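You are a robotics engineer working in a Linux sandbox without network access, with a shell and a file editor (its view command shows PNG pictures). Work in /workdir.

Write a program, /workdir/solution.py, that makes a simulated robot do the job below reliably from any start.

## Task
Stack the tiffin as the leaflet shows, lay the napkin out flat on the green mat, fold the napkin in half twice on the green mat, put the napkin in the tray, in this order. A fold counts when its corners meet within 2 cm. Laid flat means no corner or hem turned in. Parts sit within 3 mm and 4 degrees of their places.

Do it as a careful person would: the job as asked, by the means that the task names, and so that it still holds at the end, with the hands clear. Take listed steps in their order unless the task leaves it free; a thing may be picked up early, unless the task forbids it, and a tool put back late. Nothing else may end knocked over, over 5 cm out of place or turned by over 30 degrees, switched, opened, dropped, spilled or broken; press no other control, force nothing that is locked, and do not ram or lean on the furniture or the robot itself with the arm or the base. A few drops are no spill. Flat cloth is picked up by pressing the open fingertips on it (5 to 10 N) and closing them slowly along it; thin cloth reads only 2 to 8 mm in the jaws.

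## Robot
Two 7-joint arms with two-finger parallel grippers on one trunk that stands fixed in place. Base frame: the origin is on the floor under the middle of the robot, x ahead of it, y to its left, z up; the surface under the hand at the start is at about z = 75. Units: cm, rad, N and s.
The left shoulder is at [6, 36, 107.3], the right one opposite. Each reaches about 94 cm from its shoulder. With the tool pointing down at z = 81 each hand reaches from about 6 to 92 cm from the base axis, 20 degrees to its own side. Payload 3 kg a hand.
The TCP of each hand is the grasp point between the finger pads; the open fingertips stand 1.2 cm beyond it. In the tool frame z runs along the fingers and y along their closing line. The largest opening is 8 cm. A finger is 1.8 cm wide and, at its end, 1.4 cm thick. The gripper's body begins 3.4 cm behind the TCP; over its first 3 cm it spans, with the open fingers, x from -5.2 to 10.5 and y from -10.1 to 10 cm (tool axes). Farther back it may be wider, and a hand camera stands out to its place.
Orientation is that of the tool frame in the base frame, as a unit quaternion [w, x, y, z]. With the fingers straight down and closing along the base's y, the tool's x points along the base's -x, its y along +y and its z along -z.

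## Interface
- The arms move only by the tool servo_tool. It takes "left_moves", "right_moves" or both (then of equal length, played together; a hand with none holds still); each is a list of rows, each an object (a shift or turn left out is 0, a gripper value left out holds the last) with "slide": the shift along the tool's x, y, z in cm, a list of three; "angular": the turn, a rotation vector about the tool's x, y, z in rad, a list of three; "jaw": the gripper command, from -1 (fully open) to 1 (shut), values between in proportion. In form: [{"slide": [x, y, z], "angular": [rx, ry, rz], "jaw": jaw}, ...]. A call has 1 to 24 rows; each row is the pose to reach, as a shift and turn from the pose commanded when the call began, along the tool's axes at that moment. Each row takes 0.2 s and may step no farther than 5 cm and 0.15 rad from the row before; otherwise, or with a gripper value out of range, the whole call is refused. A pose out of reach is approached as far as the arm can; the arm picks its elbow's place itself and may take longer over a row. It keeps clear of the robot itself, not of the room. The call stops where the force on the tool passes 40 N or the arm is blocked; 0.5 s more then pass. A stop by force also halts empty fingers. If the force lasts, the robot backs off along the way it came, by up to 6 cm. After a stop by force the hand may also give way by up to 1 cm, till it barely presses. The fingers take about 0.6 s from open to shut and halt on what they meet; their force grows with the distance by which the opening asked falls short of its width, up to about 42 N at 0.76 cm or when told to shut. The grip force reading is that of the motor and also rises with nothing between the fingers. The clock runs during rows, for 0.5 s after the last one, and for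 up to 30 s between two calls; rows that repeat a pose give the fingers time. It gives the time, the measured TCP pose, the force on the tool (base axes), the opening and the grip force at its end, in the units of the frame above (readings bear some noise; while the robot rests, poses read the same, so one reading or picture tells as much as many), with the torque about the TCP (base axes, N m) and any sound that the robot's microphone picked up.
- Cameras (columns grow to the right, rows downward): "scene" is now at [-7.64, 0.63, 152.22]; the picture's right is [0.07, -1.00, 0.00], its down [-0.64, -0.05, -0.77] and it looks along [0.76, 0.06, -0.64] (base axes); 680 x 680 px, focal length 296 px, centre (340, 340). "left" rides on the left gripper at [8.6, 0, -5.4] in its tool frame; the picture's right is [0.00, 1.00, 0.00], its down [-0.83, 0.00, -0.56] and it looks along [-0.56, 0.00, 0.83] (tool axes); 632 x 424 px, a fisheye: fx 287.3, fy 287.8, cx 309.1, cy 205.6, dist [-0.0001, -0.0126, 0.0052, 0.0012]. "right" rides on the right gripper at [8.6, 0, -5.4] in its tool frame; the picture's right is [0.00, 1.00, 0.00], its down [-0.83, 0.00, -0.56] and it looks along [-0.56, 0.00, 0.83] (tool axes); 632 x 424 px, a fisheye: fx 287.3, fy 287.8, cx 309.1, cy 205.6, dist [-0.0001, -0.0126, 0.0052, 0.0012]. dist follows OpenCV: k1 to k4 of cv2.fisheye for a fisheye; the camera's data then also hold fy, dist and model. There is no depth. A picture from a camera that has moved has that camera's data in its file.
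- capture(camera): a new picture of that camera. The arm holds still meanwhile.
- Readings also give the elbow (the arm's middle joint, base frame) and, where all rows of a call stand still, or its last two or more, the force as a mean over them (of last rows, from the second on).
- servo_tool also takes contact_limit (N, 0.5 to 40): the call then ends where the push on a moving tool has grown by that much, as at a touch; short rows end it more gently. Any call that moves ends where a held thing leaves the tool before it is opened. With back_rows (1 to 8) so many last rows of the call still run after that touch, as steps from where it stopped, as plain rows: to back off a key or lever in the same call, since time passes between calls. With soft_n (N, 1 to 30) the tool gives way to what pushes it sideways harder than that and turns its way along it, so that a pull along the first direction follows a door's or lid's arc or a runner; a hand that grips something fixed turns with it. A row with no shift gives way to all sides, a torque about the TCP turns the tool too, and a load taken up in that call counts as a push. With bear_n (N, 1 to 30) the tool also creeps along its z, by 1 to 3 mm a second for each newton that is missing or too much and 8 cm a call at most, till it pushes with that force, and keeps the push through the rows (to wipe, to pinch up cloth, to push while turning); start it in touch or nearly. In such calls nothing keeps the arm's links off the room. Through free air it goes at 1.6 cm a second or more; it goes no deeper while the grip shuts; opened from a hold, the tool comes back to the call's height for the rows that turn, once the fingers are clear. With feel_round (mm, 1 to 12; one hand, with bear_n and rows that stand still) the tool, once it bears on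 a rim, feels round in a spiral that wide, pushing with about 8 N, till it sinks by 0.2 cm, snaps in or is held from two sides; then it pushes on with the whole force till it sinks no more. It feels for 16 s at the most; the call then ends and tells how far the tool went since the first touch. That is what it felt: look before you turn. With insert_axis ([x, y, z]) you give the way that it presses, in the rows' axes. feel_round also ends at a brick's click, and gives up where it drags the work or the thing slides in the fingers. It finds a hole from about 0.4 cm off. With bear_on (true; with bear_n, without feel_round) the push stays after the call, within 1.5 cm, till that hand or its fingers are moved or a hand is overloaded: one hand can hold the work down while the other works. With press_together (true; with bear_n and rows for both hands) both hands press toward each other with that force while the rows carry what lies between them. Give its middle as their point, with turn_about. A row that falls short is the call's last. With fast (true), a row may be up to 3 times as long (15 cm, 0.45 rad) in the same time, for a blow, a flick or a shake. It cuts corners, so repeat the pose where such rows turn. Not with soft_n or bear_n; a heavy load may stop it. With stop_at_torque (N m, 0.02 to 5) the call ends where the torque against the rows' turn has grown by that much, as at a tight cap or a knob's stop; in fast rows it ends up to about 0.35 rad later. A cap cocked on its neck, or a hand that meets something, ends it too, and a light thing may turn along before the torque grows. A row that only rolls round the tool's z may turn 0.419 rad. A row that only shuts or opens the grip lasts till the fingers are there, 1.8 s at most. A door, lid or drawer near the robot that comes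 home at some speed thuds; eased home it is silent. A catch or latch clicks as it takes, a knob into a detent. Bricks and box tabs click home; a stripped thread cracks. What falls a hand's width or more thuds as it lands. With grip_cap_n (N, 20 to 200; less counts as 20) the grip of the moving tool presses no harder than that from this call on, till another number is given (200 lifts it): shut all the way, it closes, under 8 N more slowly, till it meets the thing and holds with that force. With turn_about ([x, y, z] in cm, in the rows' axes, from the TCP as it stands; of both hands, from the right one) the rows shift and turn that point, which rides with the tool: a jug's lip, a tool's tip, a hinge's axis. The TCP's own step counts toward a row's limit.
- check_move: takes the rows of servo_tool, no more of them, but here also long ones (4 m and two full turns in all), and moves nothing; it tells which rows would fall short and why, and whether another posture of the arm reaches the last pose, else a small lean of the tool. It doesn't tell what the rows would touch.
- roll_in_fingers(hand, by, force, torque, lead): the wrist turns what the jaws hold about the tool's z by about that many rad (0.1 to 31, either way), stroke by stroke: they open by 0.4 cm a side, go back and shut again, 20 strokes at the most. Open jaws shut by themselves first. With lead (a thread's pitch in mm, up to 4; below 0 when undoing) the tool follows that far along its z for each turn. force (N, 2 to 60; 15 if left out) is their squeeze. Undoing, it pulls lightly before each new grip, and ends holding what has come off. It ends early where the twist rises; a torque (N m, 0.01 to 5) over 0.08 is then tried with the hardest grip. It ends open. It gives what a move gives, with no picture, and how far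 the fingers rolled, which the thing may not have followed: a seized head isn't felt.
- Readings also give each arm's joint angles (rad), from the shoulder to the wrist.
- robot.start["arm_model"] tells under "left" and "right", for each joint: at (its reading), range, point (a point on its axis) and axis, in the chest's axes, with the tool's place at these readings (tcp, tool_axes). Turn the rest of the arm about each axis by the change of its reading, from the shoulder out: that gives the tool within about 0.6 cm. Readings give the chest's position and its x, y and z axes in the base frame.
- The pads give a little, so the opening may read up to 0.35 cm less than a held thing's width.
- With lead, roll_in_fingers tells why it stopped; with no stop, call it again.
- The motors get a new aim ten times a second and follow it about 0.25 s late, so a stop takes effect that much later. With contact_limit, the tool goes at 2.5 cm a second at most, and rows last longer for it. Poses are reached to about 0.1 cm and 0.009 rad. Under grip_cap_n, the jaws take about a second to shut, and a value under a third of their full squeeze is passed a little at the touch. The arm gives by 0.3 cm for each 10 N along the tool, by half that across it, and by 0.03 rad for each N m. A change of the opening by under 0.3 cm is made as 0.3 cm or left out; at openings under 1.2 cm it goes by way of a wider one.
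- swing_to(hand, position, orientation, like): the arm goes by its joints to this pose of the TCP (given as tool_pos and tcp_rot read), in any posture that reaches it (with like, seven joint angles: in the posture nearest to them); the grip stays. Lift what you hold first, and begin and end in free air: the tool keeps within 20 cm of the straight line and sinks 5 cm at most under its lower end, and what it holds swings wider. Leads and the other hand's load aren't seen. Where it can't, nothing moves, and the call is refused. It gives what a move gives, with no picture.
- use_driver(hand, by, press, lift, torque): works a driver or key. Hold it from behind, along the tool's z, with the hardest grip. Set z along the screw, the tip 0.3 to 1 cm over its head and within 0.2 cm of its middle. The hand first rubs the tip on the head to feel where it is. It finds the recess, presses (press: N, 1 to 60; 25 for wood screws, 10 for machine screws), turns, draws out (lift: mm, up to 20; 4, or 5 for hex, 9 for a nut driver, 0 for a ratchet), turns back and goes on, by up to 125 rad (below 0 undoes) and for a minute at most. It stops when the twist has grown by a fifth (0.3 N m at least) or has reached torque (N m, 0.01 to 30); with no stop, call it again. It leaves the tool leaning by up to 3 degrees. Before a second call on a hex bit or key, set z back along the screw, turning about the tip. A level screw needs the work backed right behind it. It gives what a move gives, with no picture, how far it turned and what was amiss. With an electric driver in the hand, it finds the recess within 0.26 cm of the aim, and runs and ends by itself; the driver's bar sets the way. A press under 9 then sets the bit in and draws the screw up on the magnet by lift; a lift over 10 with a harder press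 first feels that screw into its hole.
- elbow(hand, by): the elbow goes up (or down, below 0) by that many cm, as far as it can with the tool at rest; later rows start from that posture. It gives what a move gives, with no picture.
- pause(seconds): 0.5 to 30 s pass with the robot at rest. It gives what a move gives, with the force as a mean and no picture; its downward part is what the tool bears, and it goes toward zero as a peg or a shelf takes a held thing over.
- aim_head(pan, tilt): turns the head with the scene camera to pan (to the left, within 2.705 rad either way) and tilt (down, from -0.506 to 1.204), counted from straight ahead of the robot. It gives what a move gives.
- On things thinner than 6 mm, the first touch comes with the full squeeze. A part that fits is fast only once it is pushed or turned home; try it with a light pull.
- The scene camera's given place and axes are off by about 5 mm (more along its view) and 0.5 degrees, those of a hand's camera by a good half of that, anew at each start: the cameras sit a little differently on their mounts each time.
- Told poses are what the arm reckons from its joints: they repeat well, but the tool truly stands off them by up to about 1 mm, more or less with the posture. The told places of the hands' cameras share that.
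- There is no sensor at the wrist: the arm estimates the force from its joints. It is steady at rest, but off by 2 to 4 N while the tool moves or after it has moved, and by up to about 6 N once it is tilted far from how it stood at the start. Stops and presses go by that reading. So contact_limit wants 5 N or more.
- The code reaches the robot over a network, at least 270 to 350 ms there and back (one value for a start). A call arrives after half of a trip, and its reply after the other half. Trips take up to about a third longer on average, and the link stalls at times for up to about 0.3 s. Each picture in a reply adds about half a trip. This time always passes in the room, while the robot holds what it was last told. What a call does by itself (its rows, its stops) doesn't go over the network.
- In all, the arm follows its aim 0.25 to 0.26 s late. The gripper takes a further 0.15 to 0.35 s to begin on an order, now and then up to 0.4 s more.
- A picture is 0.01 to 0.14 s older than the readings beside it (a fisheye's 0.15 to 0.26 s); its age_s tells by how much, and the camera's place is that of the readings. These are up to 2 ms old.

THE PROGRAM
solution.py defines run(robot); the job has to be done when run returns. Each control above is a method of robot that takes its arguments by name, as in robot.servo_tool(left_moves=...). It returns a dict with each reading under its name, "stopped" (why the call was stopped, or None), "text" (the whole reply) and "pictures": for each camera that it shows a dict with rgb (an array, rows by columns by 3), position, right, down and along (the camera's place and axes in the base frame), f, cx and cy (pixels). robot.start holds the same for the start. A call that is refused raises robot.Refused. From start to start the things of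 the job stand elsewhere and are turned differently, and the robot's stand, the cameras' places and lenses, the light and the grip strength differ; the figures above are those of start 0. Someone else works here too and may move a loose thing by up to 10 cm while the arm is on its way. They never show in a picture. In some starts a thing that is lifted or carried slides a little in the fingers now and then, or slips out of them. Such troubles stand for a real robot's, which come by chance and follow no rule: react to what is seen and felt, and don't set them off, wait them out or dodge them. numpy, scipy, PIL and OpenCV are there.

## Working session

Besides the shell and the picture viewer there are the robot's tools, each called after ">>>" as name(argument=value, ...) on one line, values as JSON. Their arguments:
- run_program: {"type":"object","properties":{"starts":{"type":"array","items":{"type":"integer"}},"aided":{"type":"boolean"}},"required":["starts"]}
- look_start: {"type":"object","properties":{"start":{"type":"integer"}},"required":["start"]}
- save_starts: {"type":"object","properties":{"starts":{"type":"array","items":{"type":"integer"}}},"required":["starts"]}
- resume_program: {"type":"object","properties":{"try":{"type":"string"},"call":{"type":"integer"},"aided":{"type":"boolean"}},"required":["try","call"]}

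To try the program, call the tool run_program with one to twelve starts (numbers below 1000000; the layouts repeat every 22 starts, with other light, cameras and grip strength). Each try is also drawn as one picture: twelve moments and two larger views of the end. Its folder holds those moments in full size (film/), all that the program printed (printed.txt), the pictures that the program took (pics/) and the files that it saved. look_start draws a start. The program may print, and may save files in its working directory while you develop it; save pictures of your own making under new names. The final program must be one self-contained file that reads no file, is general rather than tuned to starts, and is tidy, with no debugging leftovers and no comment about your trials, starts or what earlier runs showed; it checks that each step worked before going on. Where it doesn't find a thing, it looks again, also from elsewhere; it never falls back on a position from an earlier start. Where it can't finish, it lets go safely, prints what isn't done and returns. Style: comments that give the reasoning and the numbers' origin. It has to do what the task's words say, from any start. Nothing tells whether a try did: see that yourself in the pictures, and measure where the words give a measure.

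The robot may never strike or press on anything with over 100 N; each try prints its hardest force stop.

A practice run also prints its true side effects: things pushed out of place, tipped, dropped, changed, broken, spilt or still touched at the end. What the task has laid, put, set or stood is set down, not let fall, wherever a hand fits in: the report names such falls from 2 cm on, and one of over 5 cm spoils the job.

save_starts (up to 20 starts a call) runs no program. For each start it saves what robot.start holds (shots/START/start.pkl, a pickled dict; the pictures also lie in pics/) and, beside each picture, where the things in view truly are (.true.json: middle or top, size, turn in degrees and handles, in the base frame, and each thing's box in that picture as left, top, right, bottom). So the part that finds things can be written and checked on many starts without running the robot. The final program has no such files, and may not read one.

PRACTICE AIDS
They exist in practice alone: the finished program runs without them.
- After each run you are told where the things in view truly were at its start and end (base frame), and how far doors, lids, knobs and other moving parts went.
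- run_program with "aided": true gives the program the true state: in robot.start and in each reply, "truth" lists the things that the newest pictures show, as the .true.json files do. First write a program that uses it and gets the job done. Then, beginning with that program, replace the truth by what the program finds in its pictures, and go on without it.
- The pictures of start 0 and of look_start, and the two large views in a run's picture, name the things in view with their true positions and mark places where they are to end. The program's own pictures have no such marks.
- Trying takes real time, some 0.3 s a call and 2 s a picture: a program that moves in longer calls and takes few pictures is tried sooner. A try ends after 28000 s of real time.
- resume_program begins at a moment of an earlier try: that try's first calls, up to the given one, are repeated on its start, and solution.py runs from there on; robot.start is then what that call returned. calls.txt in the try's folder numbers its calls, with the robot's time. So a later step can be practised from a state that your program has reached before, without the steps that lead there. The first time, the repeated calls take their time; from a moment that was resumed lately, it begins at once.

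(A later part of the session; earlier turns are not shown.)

>>> run_program(starts=[184,199,182,185,188,190,192,204,207,210,212,214], aided=true)

```text
start 184: the program ran to its end; ended at 956 s after 375 calls; force stops 0; side effects: none; picture: runs/077_start184/film.png
truly, at the start (base frame, cm): rice tin middle [56.4, 41.8, 77.3], turned -64.0 degrees; dal tin middle [71.3, 27.9, 77.3], turned -89.0 degrees; stew tin middle [71.3, 40.2, 77.3], turned -90.0 degrees; tiffin lid middle [85.7, 38.0, 76.7], turned -92.0 degrees; napkin middle [84.3, -33.9, 76.7], its own corners [[83.0, -24.0, 75.3], [88.5, -30.8, 75.1], [91.6, -40.3, 75.1], [76.8, -33.1, 75.1]], 26% lying open; green mat top [66.5, 2.5, 75.2], turned 90.0 degrees; tray top [61.4, -33.6, 75.5], turned -87.0 degrees; tiffin carrier middle [58.7, 27.0, 82.0], turned -90.0 degrees; tray middle [61.4, -33.6, 76.4], turned -87.0 degrees; tiffin leaflet middle [93.7, 4.5, 88.3], turned -90.0 degrees; spice scoop middle [59.0, 58.0, 75.5], turned -20.0 degrees
truly, at the end (base frame, cm): rice tin middle [58.1, 27.1, 77.6], turned -64.0 degrees; dal tin middle [58.2, 27.0, 81.5], turned 90.0 degrees; stew tin middle [58.1, 27.1, 85.4], turned -94.0 degrees; tiffin lid middle [58.0, 27.0, 88.7], turned -44.0 degrees; napkin middle [60.0, -36.6, 76.1], its own corners [[52.5, -31.4, 77.0], [51.4, -32.6, 75.5], [54.6, -30.1, 76.3], [54.3, -30.1, 75.6]], 26% lying open; green mat top [66.5, 2.5, 75.2], turned 90.0 degrees; tray top [61.4, -33.6, 75.5], turned -87.0 degrees; salt cup middle [58.0, 66.5, 77.0], turned -90.0 degrees; turmeric cup middle [58.0, 75.5, 77.0], turned -90.0 degrees; spice scoop middle [59.0, 58.0, 75.5], turned -20.0 degrees; spice box lid middle [73.5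, 69.0, 76.8], turned -90.0 degrees; spice box middle [66.0, 92.5, 77.3], turned -90.0 degrees; tray middle [61.4, -33.6, 76.4], turned -87.0 degrees

start 199: the program ran to its end; ended at 623 s after 237 calls; force stops 3, the hardest at 40 N; side effects: none; picture: runs/077_start199/film.png
truly, at the start (base frame, cm): rice tin middle [45.2, 27.4, 77.3], turned -92.0 degrees; dal tin middle [71.8, 16.8, 77.3], turned -92.0 degrees; stew tin middle [69.9, 31.5, 77.3], turned -76.0 degrees; tiffin lid middle [84.2, 28.3, 76.7], turned -78.0 degrees; napkin middle [84.4, -43.9, 76.7], its own corners [[83.0, -34.0, 75.3], [88.5, -40.8, 75.1], [91.6, -50.3, 75.1], [76.8, -43.1, 75.1]], 26% lying open; green mat top [66.6, -7.5, 75.2], turned 90.0 degrees; tray top [60.5, -39.4, 75.5], turned -93.0 degrees; tiffin carrier middle [58.7, 17.0, 82.0], turned -90.0 degrees; tray middle [60.5, -39.4, 76.4], turned -93.0 degrees; tiffin leaflet middle [93.7, -5.5, 88.3], turned -90.0 degrees
truly, at the end (base frame, cm): rice tin middle [58.1, 17.0, 77.6], turned -95.0 degrees; dal tin middle [58.1, 16.9, 81.5], turned 7.0 degrees; stew tin middle [58.1, 17.0, 85.4], turned -71.0 degrees; tiffin lid middle [58.0, 16.9, 88.7], turned -21.0 degrees; napkin middle [58.3, -7.4, 76.7], its own corners [[61.3, -10.8, 75.3], [62.5, -0.3, 76.6], [57.0, -6.8, 77.5], [64.1, -5.1, 75.6]], 22% lying open; green mat top [66.6, -7.5, 75.2], turned 90.0 degrees; tray top [60.5, -39.4, 75.5], turned -93.0 degrees; turmeric cup middle [58.0, 65.5, 77.0], turned -90.0 degrees; salt cup middle [58.0, 56.5, 77.0], turned -90.0 degrees; spice box lid middle [73.5, 59.0, 76.8], turned -90.0 degrees; spice scoop middle [59.0, 48.0, 75.5], turned -20.0 degrees; spice box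 middle [66.0, 82.5, 77.3], turned -90.0 degrees; tray middle [60.5, -39.4, 76.4], turned -93.0 degrees; spice box leaflet middle [93.4, 82.5, 88.3], turned -90.0 degrees

start 182: the program ran to its end; ended at 924 s after 351 calls; force stops 1, the hardest at 40 N; side effects: none; picture: runs/077_start182/film.png
truly, at the start (base frame, cm): rice tin middle [54.4, 50.8, 77.3], turned -113.0 degrees; dal tin middle [72.6, 37.0, 77.3], turned -90.0 degrees; stew tin middle [68.7, 54.4, 77.3], turned -95.0 degrees; tiffin lid middle [86.0, 46.7, 76.7], turned -118.0 degrees; napkin middle [84.3, -23.9, 76.7], its own corners [[83.0, -14.0, 75.3], [88.5, -20.9, 75.1], [91.6, -30.3, 75.1], [76.7, -23.1, 75.1]], 26% lying open; green mat top [66.5, 12.5, 75.2], turned 90.0 degrees; tray top [58.6, -17.7, 75.5], turned -87.0 degrees; tiffin carrier middle [58.7, 37.0, 82.0], turned -90.0 degrees; tray middle [58.6, -17.7, 76.4], turned -87.0 degrees; spice scoop middle [59.1, 68.0, 75.5], turned -20.0 degrees
truly, at the end (base frame, cm): rice tin middle [54.4, 50.8, 77.3], turned -113.0 degrees; dal tin middle [72.6, 37.0, 77.3], turned -90.0 degrees; stew tin middle [68.7, 54.4, 77.3], turned -95.0 degrees; tiffin lid middle [86.0, 46.7, 76.7], turned -118.0 degrees; napkin middle [58.0, -16.7, 75.9], its own corners [[63.1, -8.2, 76.0], [62.9, -8.5, 75.6], [62.3, -9.8, 76.9], [62.0, -9.2, 76.7]], 25% lying open; green mat top [66.5, 12.5, 75.2], turned 90.0 degrees; tray top [58.6, -17.7, 75.5], turned -87.0 degrees; spice scoop middle [59.1, 68.0, 75.5], turned -20.0 degrees; salt cup middle [58.1, 76.5, 77.0], turned -90.0 degrees; turmeric cup middle [58.1, 85.5, 77.0], turned -90.0 degrees; spice box lid middle [73.5, 79.0, 76.8], turned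 -90.0 degrees; tiffin carrier middle [58.7, 37.0, 82.0], turned -90.0 degrees

start 185: the program ran to its end; ended at 834 s after 320 calls; force stops 0; side effects: none; picture: runs/077_start185/film.png
truly, at the start (base frame, cm): rice tin middle [54.0, 51.2, 77.3], turned -81.0 degrees; dal tin middle [71.9, 36.9, 77.3], turned -95.0 degrees; stew tin middle [67.6, 55.0, 77.3], turned -85.0 degrees; tiffin lid middle [86.3, 44.0, 76.7], turned -101.0 degrees; napkin middle [84.3, -23.9, 76.7], its own corners [[83.0, -14.0, 75.3], [88.5, -20.8, 75.1], [91.6, -30.3, 75.1], [76.8, -23.1, 75.1]], 26% lying open; green mat top [66.5, 12.5, 75.2], turned 90.0 degrees; tray top [60.3, -21.1, 75.5], turned -99.0 degrees; tiffin carrier middle [58.7, 37.0, 82.0], turned -90.0 degrees; tray middle [60.3, -21.1, 76.4], turned -99.0 degrees
truly, at the end (base frame, cm): rice tin middle [54.0, 51.2, 77.3], turned -81.0 degrees; dal tin middle [71.9, 36.9, 77.3], turned -95.0 degrees; stew tin middle [67.6, 55.0, 77.3], turned -85.0 degrees; tiffin lid middle [86.3, 44.0, 76.7], turned -101.0 degrees; napkin middle [58.7, -21.8, 76.1], its own corners [[54.9, -12.8, 75.8], [54.2, -13.1, 75.6], [56.5, -14.4, 77.2], [55.5, -13.8, 76.4]], 26% lying open; green mat top [66.5, 12.5, 75.2], turned 90.0 degrees; tray top [60.3, -21.1, 75.5], turned -99.0 degrees; spice scoop middle [59.0, 68.0, 75.5], turned -20.0 degrees; salt cup middle [58.0, 76.5, 77.0], turned -90.0 degrees; turmeric cup middle [58.0, 85.5, 77.0], turned -90.0 degrees; spice box lid middle [73.5, 79.0, 76.8], turned -90.0 degrees; tiffin carrier middle [58.7, 37.0, 82.0], turned -90.0 degrees

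start 188: the program ran to its end; ended at 701 s after 277 calls; force stops 1, the hardest at 40 N; side effects: none; picture: runs/077_start188/film.png
truly, at the start (base frame, cm): rice tin middle [45.5, 41.8, 77.3], turned -103.0 degrees; dal tin middle [72.0, 36.9, 77.3], turned -94.0 degrees; stew tin middle [65.0, 52.2, 77.3], turned -55.0 degrees; tiffin lid middle [85.8, 45.4, 76.7], turned -125.0 degrees; napkin middle [84.3, -23.9, 76.7], its own corners [[83.0, -14.0, 75.3], [88.5, -20.9, 75.1], [91.6, -30.3, 75.1], [76.7, -23.1, 75.1]], 26% lying open; green mat top [66.5, 12.5, 75.2], turned 90.0 degrees; tray top [57.9, -19.8, 75.5], turned -97.0 degrees; tiffin carrier middle [58.7, 37.0, 82.0], turned -90.0 degrees; tray middle [57.9, -19.8, 76.4], turned -97.0 degrees; tiffin leaflet middle [93.7, 14.5, 88.3], turned -90.0 degrees; spice scoop middle [59.1, 68.0, 75.5], turned -20.0 degrees
truly, at the end (base frame, cm): rice tin middle [45.5, 41.8, 77.3], turned -103.0 degrees; dal tin middle [72.0, 36.9, 77.3], turned -94.0 degrees; stew tin middle [65.0, 52.2, 77.3], turned -55.0 degrees; tiffin lid middle [85.8, 45.4, 76.7], turned -125.0 degrees; napkin middle [58.7, -21.3, 75.8], its own corners [[62.8, -12.6, 76.4], [62.9, -12.7, 76.3], [62.3, -13.7, 76.9], [61.9, -13.4, 76.8]], 26% lying open; green mat top [66.5, 12.5, 75.2], turned 90.0 degrees; tray top [57.9, -19.8, 75.5], turned -97.0 degrees; spice scoop middle [59.1, 68.0, 75.5], turned -20.0 degrees; salt cup middle [58.1, 76.5, 77.0], turned -90.0 degrees; turmeric cup middle [58.1, 85.5, 77.0], turned -90.0 degrees; spice box lid middle [73.5, 79.0, 76.8], turned -90.0 degrees; tiffin carrier middle [58.7, 37.0, 82.0], turned -90.0 degrees

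start 190: the program ran to its end; ended at 580 s after 212 calls; force stops 0; side effects: none; picture: runs/077_start190/film.png
truly, at the start (base frame, cm): rice tin middle [50.0, 41.2, 77.3], turned -125.0 degrees; dal tin middle [72.6, 27.0, 77.3], turned -90.0 degrees; stew tin middle [68.5, 40.6, 77.3], turned -85.0 degrees; tiffin lid middle [83.7, 33.0, 76.7], turned -85.0 degrees; napkin middle [84.3, -33.9, 76.7], its own corners [[83.0, -24.0, 75.3], [88.5, -30.9, 75.1], [91.6, -40.3, 75.1], [76.7, -33.1, 75.1]], 26% lying open; green mat top [66.5, 2.5, 75.2], turned 90.0 degrees; tray top [60.7, -32.6, 75.5], turned -77.0 degrees; tiffin carrier middle [58.7, 27.0, 82.0], turned -90.0 degrees; tray middle [60.7, -32.6, 76.4], turned -77.0 degrees
truly, at the end (base frame, cm): rice tin middle [50.0, 41.2, 77.3], turned -125.0 degrees; dal tin middle [72.6, 27.0, 77.3], turned -90.0 degrees; stew tin middle [68.5, 40.6, 77.3], turned -85.0 degrees; tiffin lid middle [83.7, 33.0, 76.7], turned -85.0 degrees; napkin middle [73.2, 3.8, 76.1], its own corners [[66.0, 18.5, 76.0], [71.4, 8.3, 78.3], [72.7, -14.3, 76.6], [69.5, 10.2, 76.0]], 27% lying open; green mat top [66.5, 2.5, 75.2], turned 90.0 degrees; tray top [60.7, -32.6, 75.5], turned -77.0 degrees; salt cup middle [58.1, 66.5, 77.0], turned -90.0 degrees; turmeric cup middle [58.1, 75.5, 77.0], turned -90.0 degrees; spice scoop middle [59.1, 58.0, 75.5], turned -20.0 degrees; spice box lid middle [73.5, 69.0, 76.8], turned -90.0 degrees; spice box middle [66.0, 92.5, 77.3], turned -90.0 degrees; tray middle [60.7, -32.6, 76.4], turned -77.0 degrees

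start 192: the program ran to its end; ended at 618 s after 218 calls; force stops 1, the hardest at 40 N; side effects: none; picture: runs/077_start192/film.png
truly, at the start (base frame, cm): rice tin middle [45.0, 51.1, 77.3], turned -113.0 degrees; dal tin middle [71.7, 37.2, 77.3], turned -92.0 degrees; stew tin middle [66.4, 53.2, 77.3], turned -100.0 degrees; tiffin lid middle [80.6, 49.7, 76.7], turned -98.0 degrees; napkin middle [84.3, -23.9, 76.7], its own corners [[83.0, -14.0, 75.3], [88.5, -20.9, 75.1], [91.6, -30.3, 75.1], [76.7, -23.1, 75.1]], 26% lying open; green mat top [66.5, 12.5, 75.2], turned 90.0 degrees; tray top [60.8, -19.5, 75.5], turned -96.0 degrees; tray middle [60.8, -19.5, 76.4], turned -96.0 degrees; salt cup middle [58.1, 76.5, 77.0], turned -90.0 degrees; spice scoop middle [59.1, 68.0, 75.5], turned -20.0 degrees; turmeric cup middle [58.1, 85.5, 77.0], turned -90.0 degrees
truly, at the end (base frame, cm): rice tin middle [45.0, 51.1, 77.3], turned -113.0 degrees; dal tin middle [71.7, 37.2, 77.3], turned -92.0 degrees; stew tin middle [66.4, 53.2, 77.3], turned -100.0 degrees; tiffin lid middle [80.6, 49.7, 76.7], turned -98.0 degrees; napkin middle [69.9, 11.1, 75.5], its own corners [[75.7, 25.0, 75.8], [75.9, 24.2, 76.6], [76.0, -2.9, 76.0], [76.1, -2.4, 75.3]], 49% lying open; green mat top [66.5, 12.5, 75.2], turned 90.0 degrees; tray top [60.8, -19.5, 75.5], turned -96.0 degrees; spice scoop middle [59.1, 68.0, 75.5], turned -20.0 degrees; salt cup middle [58.1, 76.5, 77.0], turned -90.0 degrees; turmeric cup middle [58.1, 85.5, 77.0], turned -90.0 degrees; spice box lid middle [73.5, 79.0, 76.8], turned -90.0 degrees; tiffin carrier middle [58.7, 37.0, 82.0], turned -90.0 degrees

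start 204: the program ran to its end; ended at 976 s after 386 calls; force stops 3, the hardest at 40 N; side effects: none; picture: runs/077_start204/film.png
truly, at the start (base frame, cm): rice tin middle [54.4, 50.8, 77.3], turned -113.0 degrees; dal tin middle [72.5, 37.0, 77.3], turned -90.0 degrees; stew tin middle [68.7, 54.4, 77.3], turned -95.0 degrees; tiffin lid middle [86.0, 46.8, 76.7], turned -118.0 degrees; napkin middle [84.3, -23.9, 76.7], its own corners [[83.0, -14.0, 75.3], [88.5, -20.8, 75.1], [91.6, -30.3, 75.1], [76.8, -23.1, 75.1]], 26% lying open; green mat top [66.5, 12.5, 75.2], turned 90.0 degrees; tray top [58.6, -17.7, 75.5], turned -87.0 degrees; tiffin carrier middle [58.7, 37.0, 82.0], turned -90.0 degrees; tray middle [58.6, -17.7, 76.4], turned -87.0 degrees
truly, at the end (base frame, cm): rice tin middle [54.4, 50.8, 77.3], turned -113.0 degrees; dal tin middle [72.5, 37.0, 77.3], turned -90.0 degrees; stew tin middle [68.7, 54.4, 77.3], turned -95.0 degrees; tiffin lid middle [86.0, 46.8, 76.7], turned -118.0 degrees; napkin middle [59.1, -17.0, 76.1], its own corners [[60.2, -7.8, 75.7], [59.9, -7.8, 75.7], [60.0, -8.0, 75.9], [61.2, -10.2, 77.5]], 23% lying open; green mat top [66.5, 12.5, 75.2], turned 90.0 degrees; tray top [58.6, -17.7, 75.5], turned -87.0 degrees; spice scoop middle [59.0, 68.0, 75.5], turned -20.0 degrees; salt cup middle [58.0, 76.5, 77.0], turned -90.0 degrees; turmeric cup middle [58.0, 85.5, 77.0], turned -90.0 degrees; spice box lid middle [73.5, 79.0, 76.8], turned -90.0 degrees; tiffin carrier middle [58.7, 37.0, 82.0], turned -90.0 degrees

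start 207: the program ran to its end; ended at 632 s after 240 calls; force stops 5, the hardest at 40 N; side effects: none; picture: runs/077_start207/film.png
truly, at the start (base frame, cm): rice tin middle [54.0, 51.2, 77.3], turned -81.0 degrees; dal tin middle [71.9, 36.9, 77.3], turned -95.0 degrees; stew tin middle [67.6, 54.9, 77.3], turned -85.0 degrees; tiffin lid middle [86.3, 43.9, 76.7], turned -101.0 degrees; napkin middle [84.3, -23.9, 76.7], its own corners [[83.0, -14.0, 75.3], [88.5, -20.9, 75.1], [91.6, -30.3, 75.1], [76.7, -23.1, 75.1]], 26% lying open; green mat top [66.5, 12.5, 75.2], turned 90.0 degrees; tray top [60.3, -21.2, 75.5], turned -99.0 degrees; tray middle [60.3, -21.2, 76.4], turned -99.0 degrees; salt cup middle [58.1, 76.5, 77.0], turned -90.0 degrees; spice scoop middle [59.1, 68.0, 75.5], turned -20.0 degrees; turmeric cup middle [58.1, 85.5, 77.0], turned -90.0 degrees
truly, at the end (base frame, cm): rice tin middle [54.0, 51.2, 77.3], turned -81.0 degrees; dal tin middle [71.9, 36.9, 77.3], turned -95.0 degrees; stew tin middle [67.6, 54.9, 77.3], turned -85.0 degrees; tiffin lid middle [86.3, 43.9, 76.7], turned -101.0 degrees; napkin middle [60.6, -20.8, 76.0], its own corners [[56.2, -12.3, 75.6], [56.5, -12.9, 76.0], [56.4, -13.1, 77.0], [58.8, -12.8, 76.8]], 26% lying open; green mat top [66.5, 12.5, 75.2], turned 90.0 degrees; tray top [60.3, -21.2, 75.5], turned -99.0 degrees; spice scoop middle [59.1, 68.0, 75.5], turned -20.0 degrees; salt cup middle [58.1, 76.5, 77.0], turned -90.0 degrees; turmeric cup middle [58.1, 85.5, 77.0], turned -90.0 degrees; spice box lid middle [73.5, 79.0, 76.8], turned -90.0 degrees; tiffin carrier middle [58.7, 37.0, 82.0], turned -90.0 degrees

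start 210: the program ran to its end; ended at 1025 s after 398 calls; force stops 3, the hardest at 40 N; side effects: none; picture: runs/077_start210/film.png
truly, at the start (base frame, cm): rice tin middle [45.5, 41.9, 77.3], turned -103.0 degrees; dal tin middle [72.0, 36.9, 77.3], turned -94.0 degrees; stew tin middle [65.0, 52.2, 77.3], turned -55.0 degrees; tiffin lid middle [85.8, 45.4, 76.7], turned -125.0 degrees; napkin middle [84.3, -23.9, 76.7], its own corners [[83.0, -14.0, 75.3], [88.5, -20.8, 75.1], [91.6, -30.3, 75.1], [76.8, -23.1, 75.1]], 26% lying open; green mat top [66.5, 12.5, 75.2], turned 90.0 degrees; tray top [57.9, -19.8, 75.5], turned -97.0 degrees; tiffin carrier middle [58.7, 37.0, 82.0], turned -90.0 degrees; tray middle [57.9, -19.8, 76.4], turned -97.0 degrees
truly, at the end (base frame, cm): rice tin middle [45.5, 41.9, 77.3], turned -103.0 degrees; dal tin middle [72.0, 36.9, 77.3], turned -94.0 degrees; stew tin middle [65.0, 52.2, 77.3], turned -55.0 degrees; tiffin lid middle [85.8, 45.4, 76.7], turned -125.0 degrees; napkin middle [57.5, -18.0, 75.9], its own corners [[61.2, -11.0, 75.8], [63.8, -10.8, 76.9], [63.6, -10.6, 75.6], [62.7, -12.8, 76.7]], 25% lying open; green mat top [66.5, 12.5, 75.2], turned 90.0 degrees; tray top [57.9, -19.8, 75.5], turned -97.0 degrees; spice scoop middle [59.0, 68.0, 75.5], turned -20.0 degrees; salt cup middle [58.0, 76.5, 77.0], turned -90.0 degrees; turmeric cup middle [58.0, 85.5, 77.0], turned -90.0 degrees; spice box lid middle [73.5, 79.0, 76.8], turned -90.0 degrees; tiffin carrier middle [58.7, 37.0, 82.0], turned -90.0 degrees

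start 212: the program ran to its end; ended at 674 s after 250 calls; force stops 1, the hardest at 40 N; side effects: none; picture: runs/077_start212/film.png
truly, at the start (base frame, cm): rice tin middle [49.9, 41.2, 77.3], turned -125.0 degrees; dal tin middle [72.5, 27.0, 77.3], turned -90.0 degrees; stew tin middle [68.5, 40.7, 77.3], turned -85.0 degrees; tiffin lid middle [83.7, 33.0, 76.7], turned -85.0 degrees; napkin middle [84.3, -33.9, 76.7], its own corners [[83.0, -24.0, 75.3], [88.5, -30.8, 75.1], [91.6, -40.3, 75.1], [76.8, -33.1, 75.1]], 26% lying open; green mat top [66.5, 2.5, 75.2], turned 90.0 degrees; tray top [60.8, -32.6, 75.5], turned -77.0 degrees; tiffin carrier middle [58.7, 27.0, 82.0], turned -90.0 degrees; tray middle [60.8, -32.6, 76.4], turned -77.0 degrees; spice scoop middle [59.0, 58.0, 75.5], turned -20.0 degrees
truly, at the end (base frame, cm): rice tin middle [49.9, 41.2, 77.3], turned -125.0 degrees; dal tin middle [72.5, 27.0, 77.3], turned -90.0 degrees; stew tin middle [68.5, 40.7, 77.3], turned -85.0 degrees; tiffin lid middle [83.7, 33.0, 76.7], turned -85.0 degrees; napkin middle [70.6, 1.2, 75.5], its own corners [[75.5, -13.4, 75.3], [76.2, -12.4, 76.6], [76.9, 15.3, 77.0], [77.1, 13.9, 75.9]], 49% lying open; green mat top [66.5, 2.5, 75.2], turned 90.0 degrees; tray top [60.8, -32.6, 75.5], turned -77.0 degrees; salt cup middle [58.0, 66.5, 77.0], turned -90.0 degrees; turmeric cup middle [58.0, 75.5, 77.0], turned -90.0 degrees; spice scoop middle [59.0, 58.0, 75.5], turned -20.0 degrees; spice box lid middle [73.5, 69.0, 76.8], turned -90.0 degrees; spice box middle [66.0, 92.5, 77.3], turned -90.0 degrees; tray middle [60.8, -32.6, 76.4], turned -77.0 degrees

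start 214: the program ran to its end; ended at 731 s after 277 calls; force stops 0; side effects: none; picture: runs/077_start214/film.png
truly, at the start (base frame, cm): rice tin middle [45.0, 51.1, 77.3], turned -113.0 degrees; dal tin middle [71.7, 37.2, 77.3], turned -92.0 degrees; stew tin middle [66.4, 53.3, 77.3], turned -99.0 degrees; tiffin lid middle [80.6, 49.7, 76.7], turned -98.0 degrees; napkin middle [84.3, -23.9, 76.7], its own corners [[83.0, -14.0, 75.3], [88.5, -20.8, 75.1], [91.6, -30.3, 75.1], [76.8, -23.1, 75.1]], 26% lying open; green mat top [66.5, 12.5, 75.2], turned 90.0 degrees; tray top [60.8, -19.5, 75.5], turned -96.0 degrees; tray middle [60.8, -19.5, 76.4], turned -96.0 degrees; tiffin carrier middle [58.7, 37.0, 82.0], turned -90.0 degrees
truly, at the end (base frame, cm): rice tin middle [45.0, 51.1, 77.3], turned -113.0 degrees; dal tin middle [71.7, 37.2, 77.3], turned -92.0 degrees; stew tin middle [66.4, 53.3, 77.3], turned -99.0 degrees; tiffin lid middle [80.6, 49.7, 76.7], turned -98.0 degrees; napkin middle [61.1, -20.8, 75.9], its own corners [[66.2, -12.9, 75.6], [66.4, -13.0, 75.6], [66.1, -13.9, 77.4], [65.7, -13.5, 76.6]], 26% lying open; green mat top [66.5, 12.5, 75.2], turned 90.0 degrees; tray top [60.8, -19.5, 75.5], turned -96.0 degrees; spice scoop middle [59.0, 68.0, 75.5], turned -20.0 degrees; salt cup middle [58.0, 76.5, 77.0], turned -90.0 degrees; turmeric cup middle [58.0, 85.5, 77.0], turned -90.0 degrees; spice box lid middle [73.5, 79.0, 76.8], turned -90.0 degrees; tiffin carrier middle [58.7, 37.0, 82.0], turned -90.0 degrees
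```

```bash
cd /workdir; for s in 184 199 182 185 188 190 192 204 207 210 212 214; do echo -n "= $s "; grep -E '^(> (open_up|turn_over|lay_again|fold_|put_in|draw_lid|press_home)|PASS|LENIENT|REJECT|END|CRASH|GIVEUP|TIFFIN|.*logfail)' runs/077_start$s/log.txt | sed -e 's/> open_up t/O/' -e 's/> turn_over t/T/' -e 's/> lay_again t/L/' -e 's/> fold_across t/F1:/' -e 's/> fold_along t/F2:/' -e 's/> put_in_tray t/TR:/' -e 's/  */ /g' | cut -c1-60 | tr '\n' ' '; echo; done; sed -i 's/076_/077_/' /tmp/an.py /tmp/an2.py /tmp/an4.py; python3 /tmp/an2.py | cut -c1-140; grep -h -A3 -E '^slide left' runs/077_start{184,199}/log.txt | sed -E 's/^  (tpic[0-9]+ . t[0-9]+).*(\(tiffin lid[^)]*\)).*/\1 \2/' | head -8 | cut -c1-150
```

```text
= 184 > press_home True t303 O312 T481 PASS 0 [0.58] t655 F1:655 PASS 1 [0.01 0.53 0.37 0.69 0. ] t720 F2:760 PASS 2 [0.6 0.85 0.46 0.48 0. ] t868 TR:868 REJECT 3 [0.57 2.39 1.83 0.4 1.5 0.17] t945 END 956.0 
= 199 > press_home True t200 O210 T384 T554 END 622.8 
= 182 O82 T183 PASS 0 [0.52] t310 F1:310 PASS 1 [-0.02 0.79 0.53 0.46 0. ] t381 F2:419 L432 T490 PASS 0 [0.38] t577 F1:577 PASS 1 [0.22 0.72 0.61 0.37 0. ] t660 F2:698 PASS 2 [0.74 0.41 0.19 0.39 0.05] t820 TR:820 REJECT 3 [0.12 1.12 0.36 0.27 0.48 0.2 ] t911 END 923.4 
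= 185 O80 T189 T367 PASS 0 [0.62] t475 F1:475 PASS 1 [0.34 0.34 0.35 0.93 0.33] t551 F2:589 PASS 2 [0.68 0.66 0.23 0.32 0. ] t718 TR:718 REJECT 3 [-0.22 1.44 1.05 0.08 0.45 0.17] t821 END 833.5 
= 188 O77 T180 T312 PASS 0 [0.59] t391 F1:391 PASS 1 [0.56 0.54 0.58 0.29 0. ] t465 F2:501 PASS 2 [0.61 0.48 0.34 0.77 0. ] t625 TR:625 PASS 3 [0.66 0.73 0.44 0.4 0.28 0. ] t696 END 700.9 
= 190 O78 T217 T295 O353 O403 O465 END 580.0 
= 192 O81 O240 T384 PASS 0 [0.57] t485 F1:485 PASS 1 [-0.36 0.84 0.5 0.34 0. ] t562 F2:599 END 617.8 
= 204 O77 T173 PASS 0 [0.53] t277 F1:277 REJECT 1 [0.22 0.63 0.38 2.02 0.09] t349 L357 T421 T527 PASS 0 [0.54] t631 F1:631 PASS 1 [-0.37 0.45 0.23 0.42 0. ] t701 F2:738 PASS 2 [0.4 0.19 0.35 0.23 0. ] t861 TR:861 REJECT 3 [0.41 1.67 1.07 1.19 0.65 0.2 ] t963 END 975.4 
= 207 O82 T187 PASS 0 [0.64] t273 F1:273 PASS 1 [-0.31 0.43 0.3 0.55 0. ] t343 F2:382 PASS 2 [0.85 0.53 0.68 0.52 0. ] t502 TR:502 REJECT 3 [-0.46 1.12 0.94 0.24 0.61 0.08] t620 END 632.2 
= 210 O79 T260 T486 PASS 0 [0.68] t685 F1:685 PASS 1 [0.52 0.31 0.37 0.43 0. ] t757 F2:796 REJECT 2 [0.75 0.56 0.11 0.52 1.39] t915 TR:915 REJECT 3 [0.67 1.49 0.76 0.2 0.43 0.18] t1012 END 1024.8 
= 212 O78 T245 PASS 0 [0.81] t326 F1:326 PASS 1 [0.33 0.72 0.55 0.47 0. ] t394 F2:435 L448 T506 PASS 0 [0.46] t591 F1:591 REJECT 1 [-0.21 1.3 0.59 0.56 0.03] t659 END 674.1 
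= 214 O79 O176 T277 PASS 0 [0.76] t408 F1:408 PASS 1 [0.25 0.5 0.4 0.27 0. ] t484 F2:521 PASS 2 [0.4 0.65 0.29 0.48 0.05] t639 TR:639 REJECT 3 [0.08 1.96 0.52 0.29 0.44 0.06] t718 END 730.8 
182 
  t183 pic18 span 22.88 True (1.09 0.26) open 0.94 shear -1.14 gaps [0.67 1.38 1.15 0.55] | rough 1.15 0.52 
  t490 pic25 span 22.99 True (0.27 1.09) open 1.0 shear 0.54 gaps [0.53 0.38 0.51 0.46] | rough 0.38
184 
  t481 pic44 span 19.84 True (0.2 0.55) open 0.84 shear -0.74 gaps [1.4 5.4 4.68 1.02] | rough 3.9 0.58
185 
  t189 pic19 span 19.88 True (0.21 0.23) open 0.96 shear -0.63 gaps [0.69 1.31 1.92 2.13] | rough 1.77 1.67 2.01 
  t367 pic22 span 22.93 True (1.04 0.23) open 0.95 shear 0.9 gaps [2.07 0.81 0.37 0.8 ] | rough 1.72 0.62
188 
  t180 pic18 span 22.82 True (0.23 0.34) open 0.94 shear -1.52 gaps [0.75 1.8 1.9 0.39] | rough 1.59 1.18 
  t312 pic20 span 22.94 True (0.2 0.21) open 0.95 shear 0.52 gaps [0.8 0.37 0.82 0.33] | rough 0.59
190 
  t217 pic18 span 23.02 True (0.23 0.21) open 0.97 shear -0.68 gaps [0.53 0.85 0.8 0.41] | rough 0.71
192 
  t384 pic21 span 21.54 True (0.2 0.45) open 0.95 shear -1.12 gaps [0.71 1.09 0.37 0.38] | rough 0.9 0.57
199 
  t384 pic32 span 19.5 True (0.31 0.23) open 0.77 shear -2.76 gaps [0.38 2.88 4.71 4.28] | rough 3.93 2.03 1.98
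204 
  t173 pic18 span 22.97 True (1.04 1.03) open 1.0 shear -0.38 gaps [0.7 1.61 0.3 0.49] | rough 1.34 0.53 
  t421 pic23 span 22.98 True (1.03 0.23) open 0.98 shear 0.09 gaps [0.37 0.9 2.02 0.64] | rough 1.68 1.91 
  t527 pic25 span 23.14 True (1.01 0.21) open 0.98 shear 0.23 gaps [0.51 1.65 0.18 0.48] | rough 1.37 0.54
207 
  t187 pic18 span 22.84 True (0.86 0.9) open 0.94 shear -0.33 gaps [0.45 0.77 0.58 0.46] | rough 0.64
210 
  t260 pic19 span 19.5 True (0.19 0.2) open 0.89 shear -0.63 gaps [0.63 2.81 2.59 0.92] | rough 2.16 1.91 2.76 2.91 
  t486 pic23 span 19.86 True (0.85 0.41) open 0.83 shear 0.16 gaps [1.68 4.22 3.92 0.53] | rough 3.26 2.97 0.68
212 
  t245 pic19 span 21.91 True (0.22 0.22) open 0.96 shear -1.29 gaps [0.66 0.44 0.84 0.97] | rough 0.81 
  t506 pic25 span 22.92 True (1.07 0.22) open 0.96 shear 0.85 gaps [0.67 0.45 0.46 0.42] | rough 0.46
214 
  t277 pic21 span 22.98 True (0.42 1.06) open 0.94 shear 0.67 gaps [0.66 0.58 1.23 1.26] | rough 1.05 0.76
-0.245 0.7778978081984804 16
```

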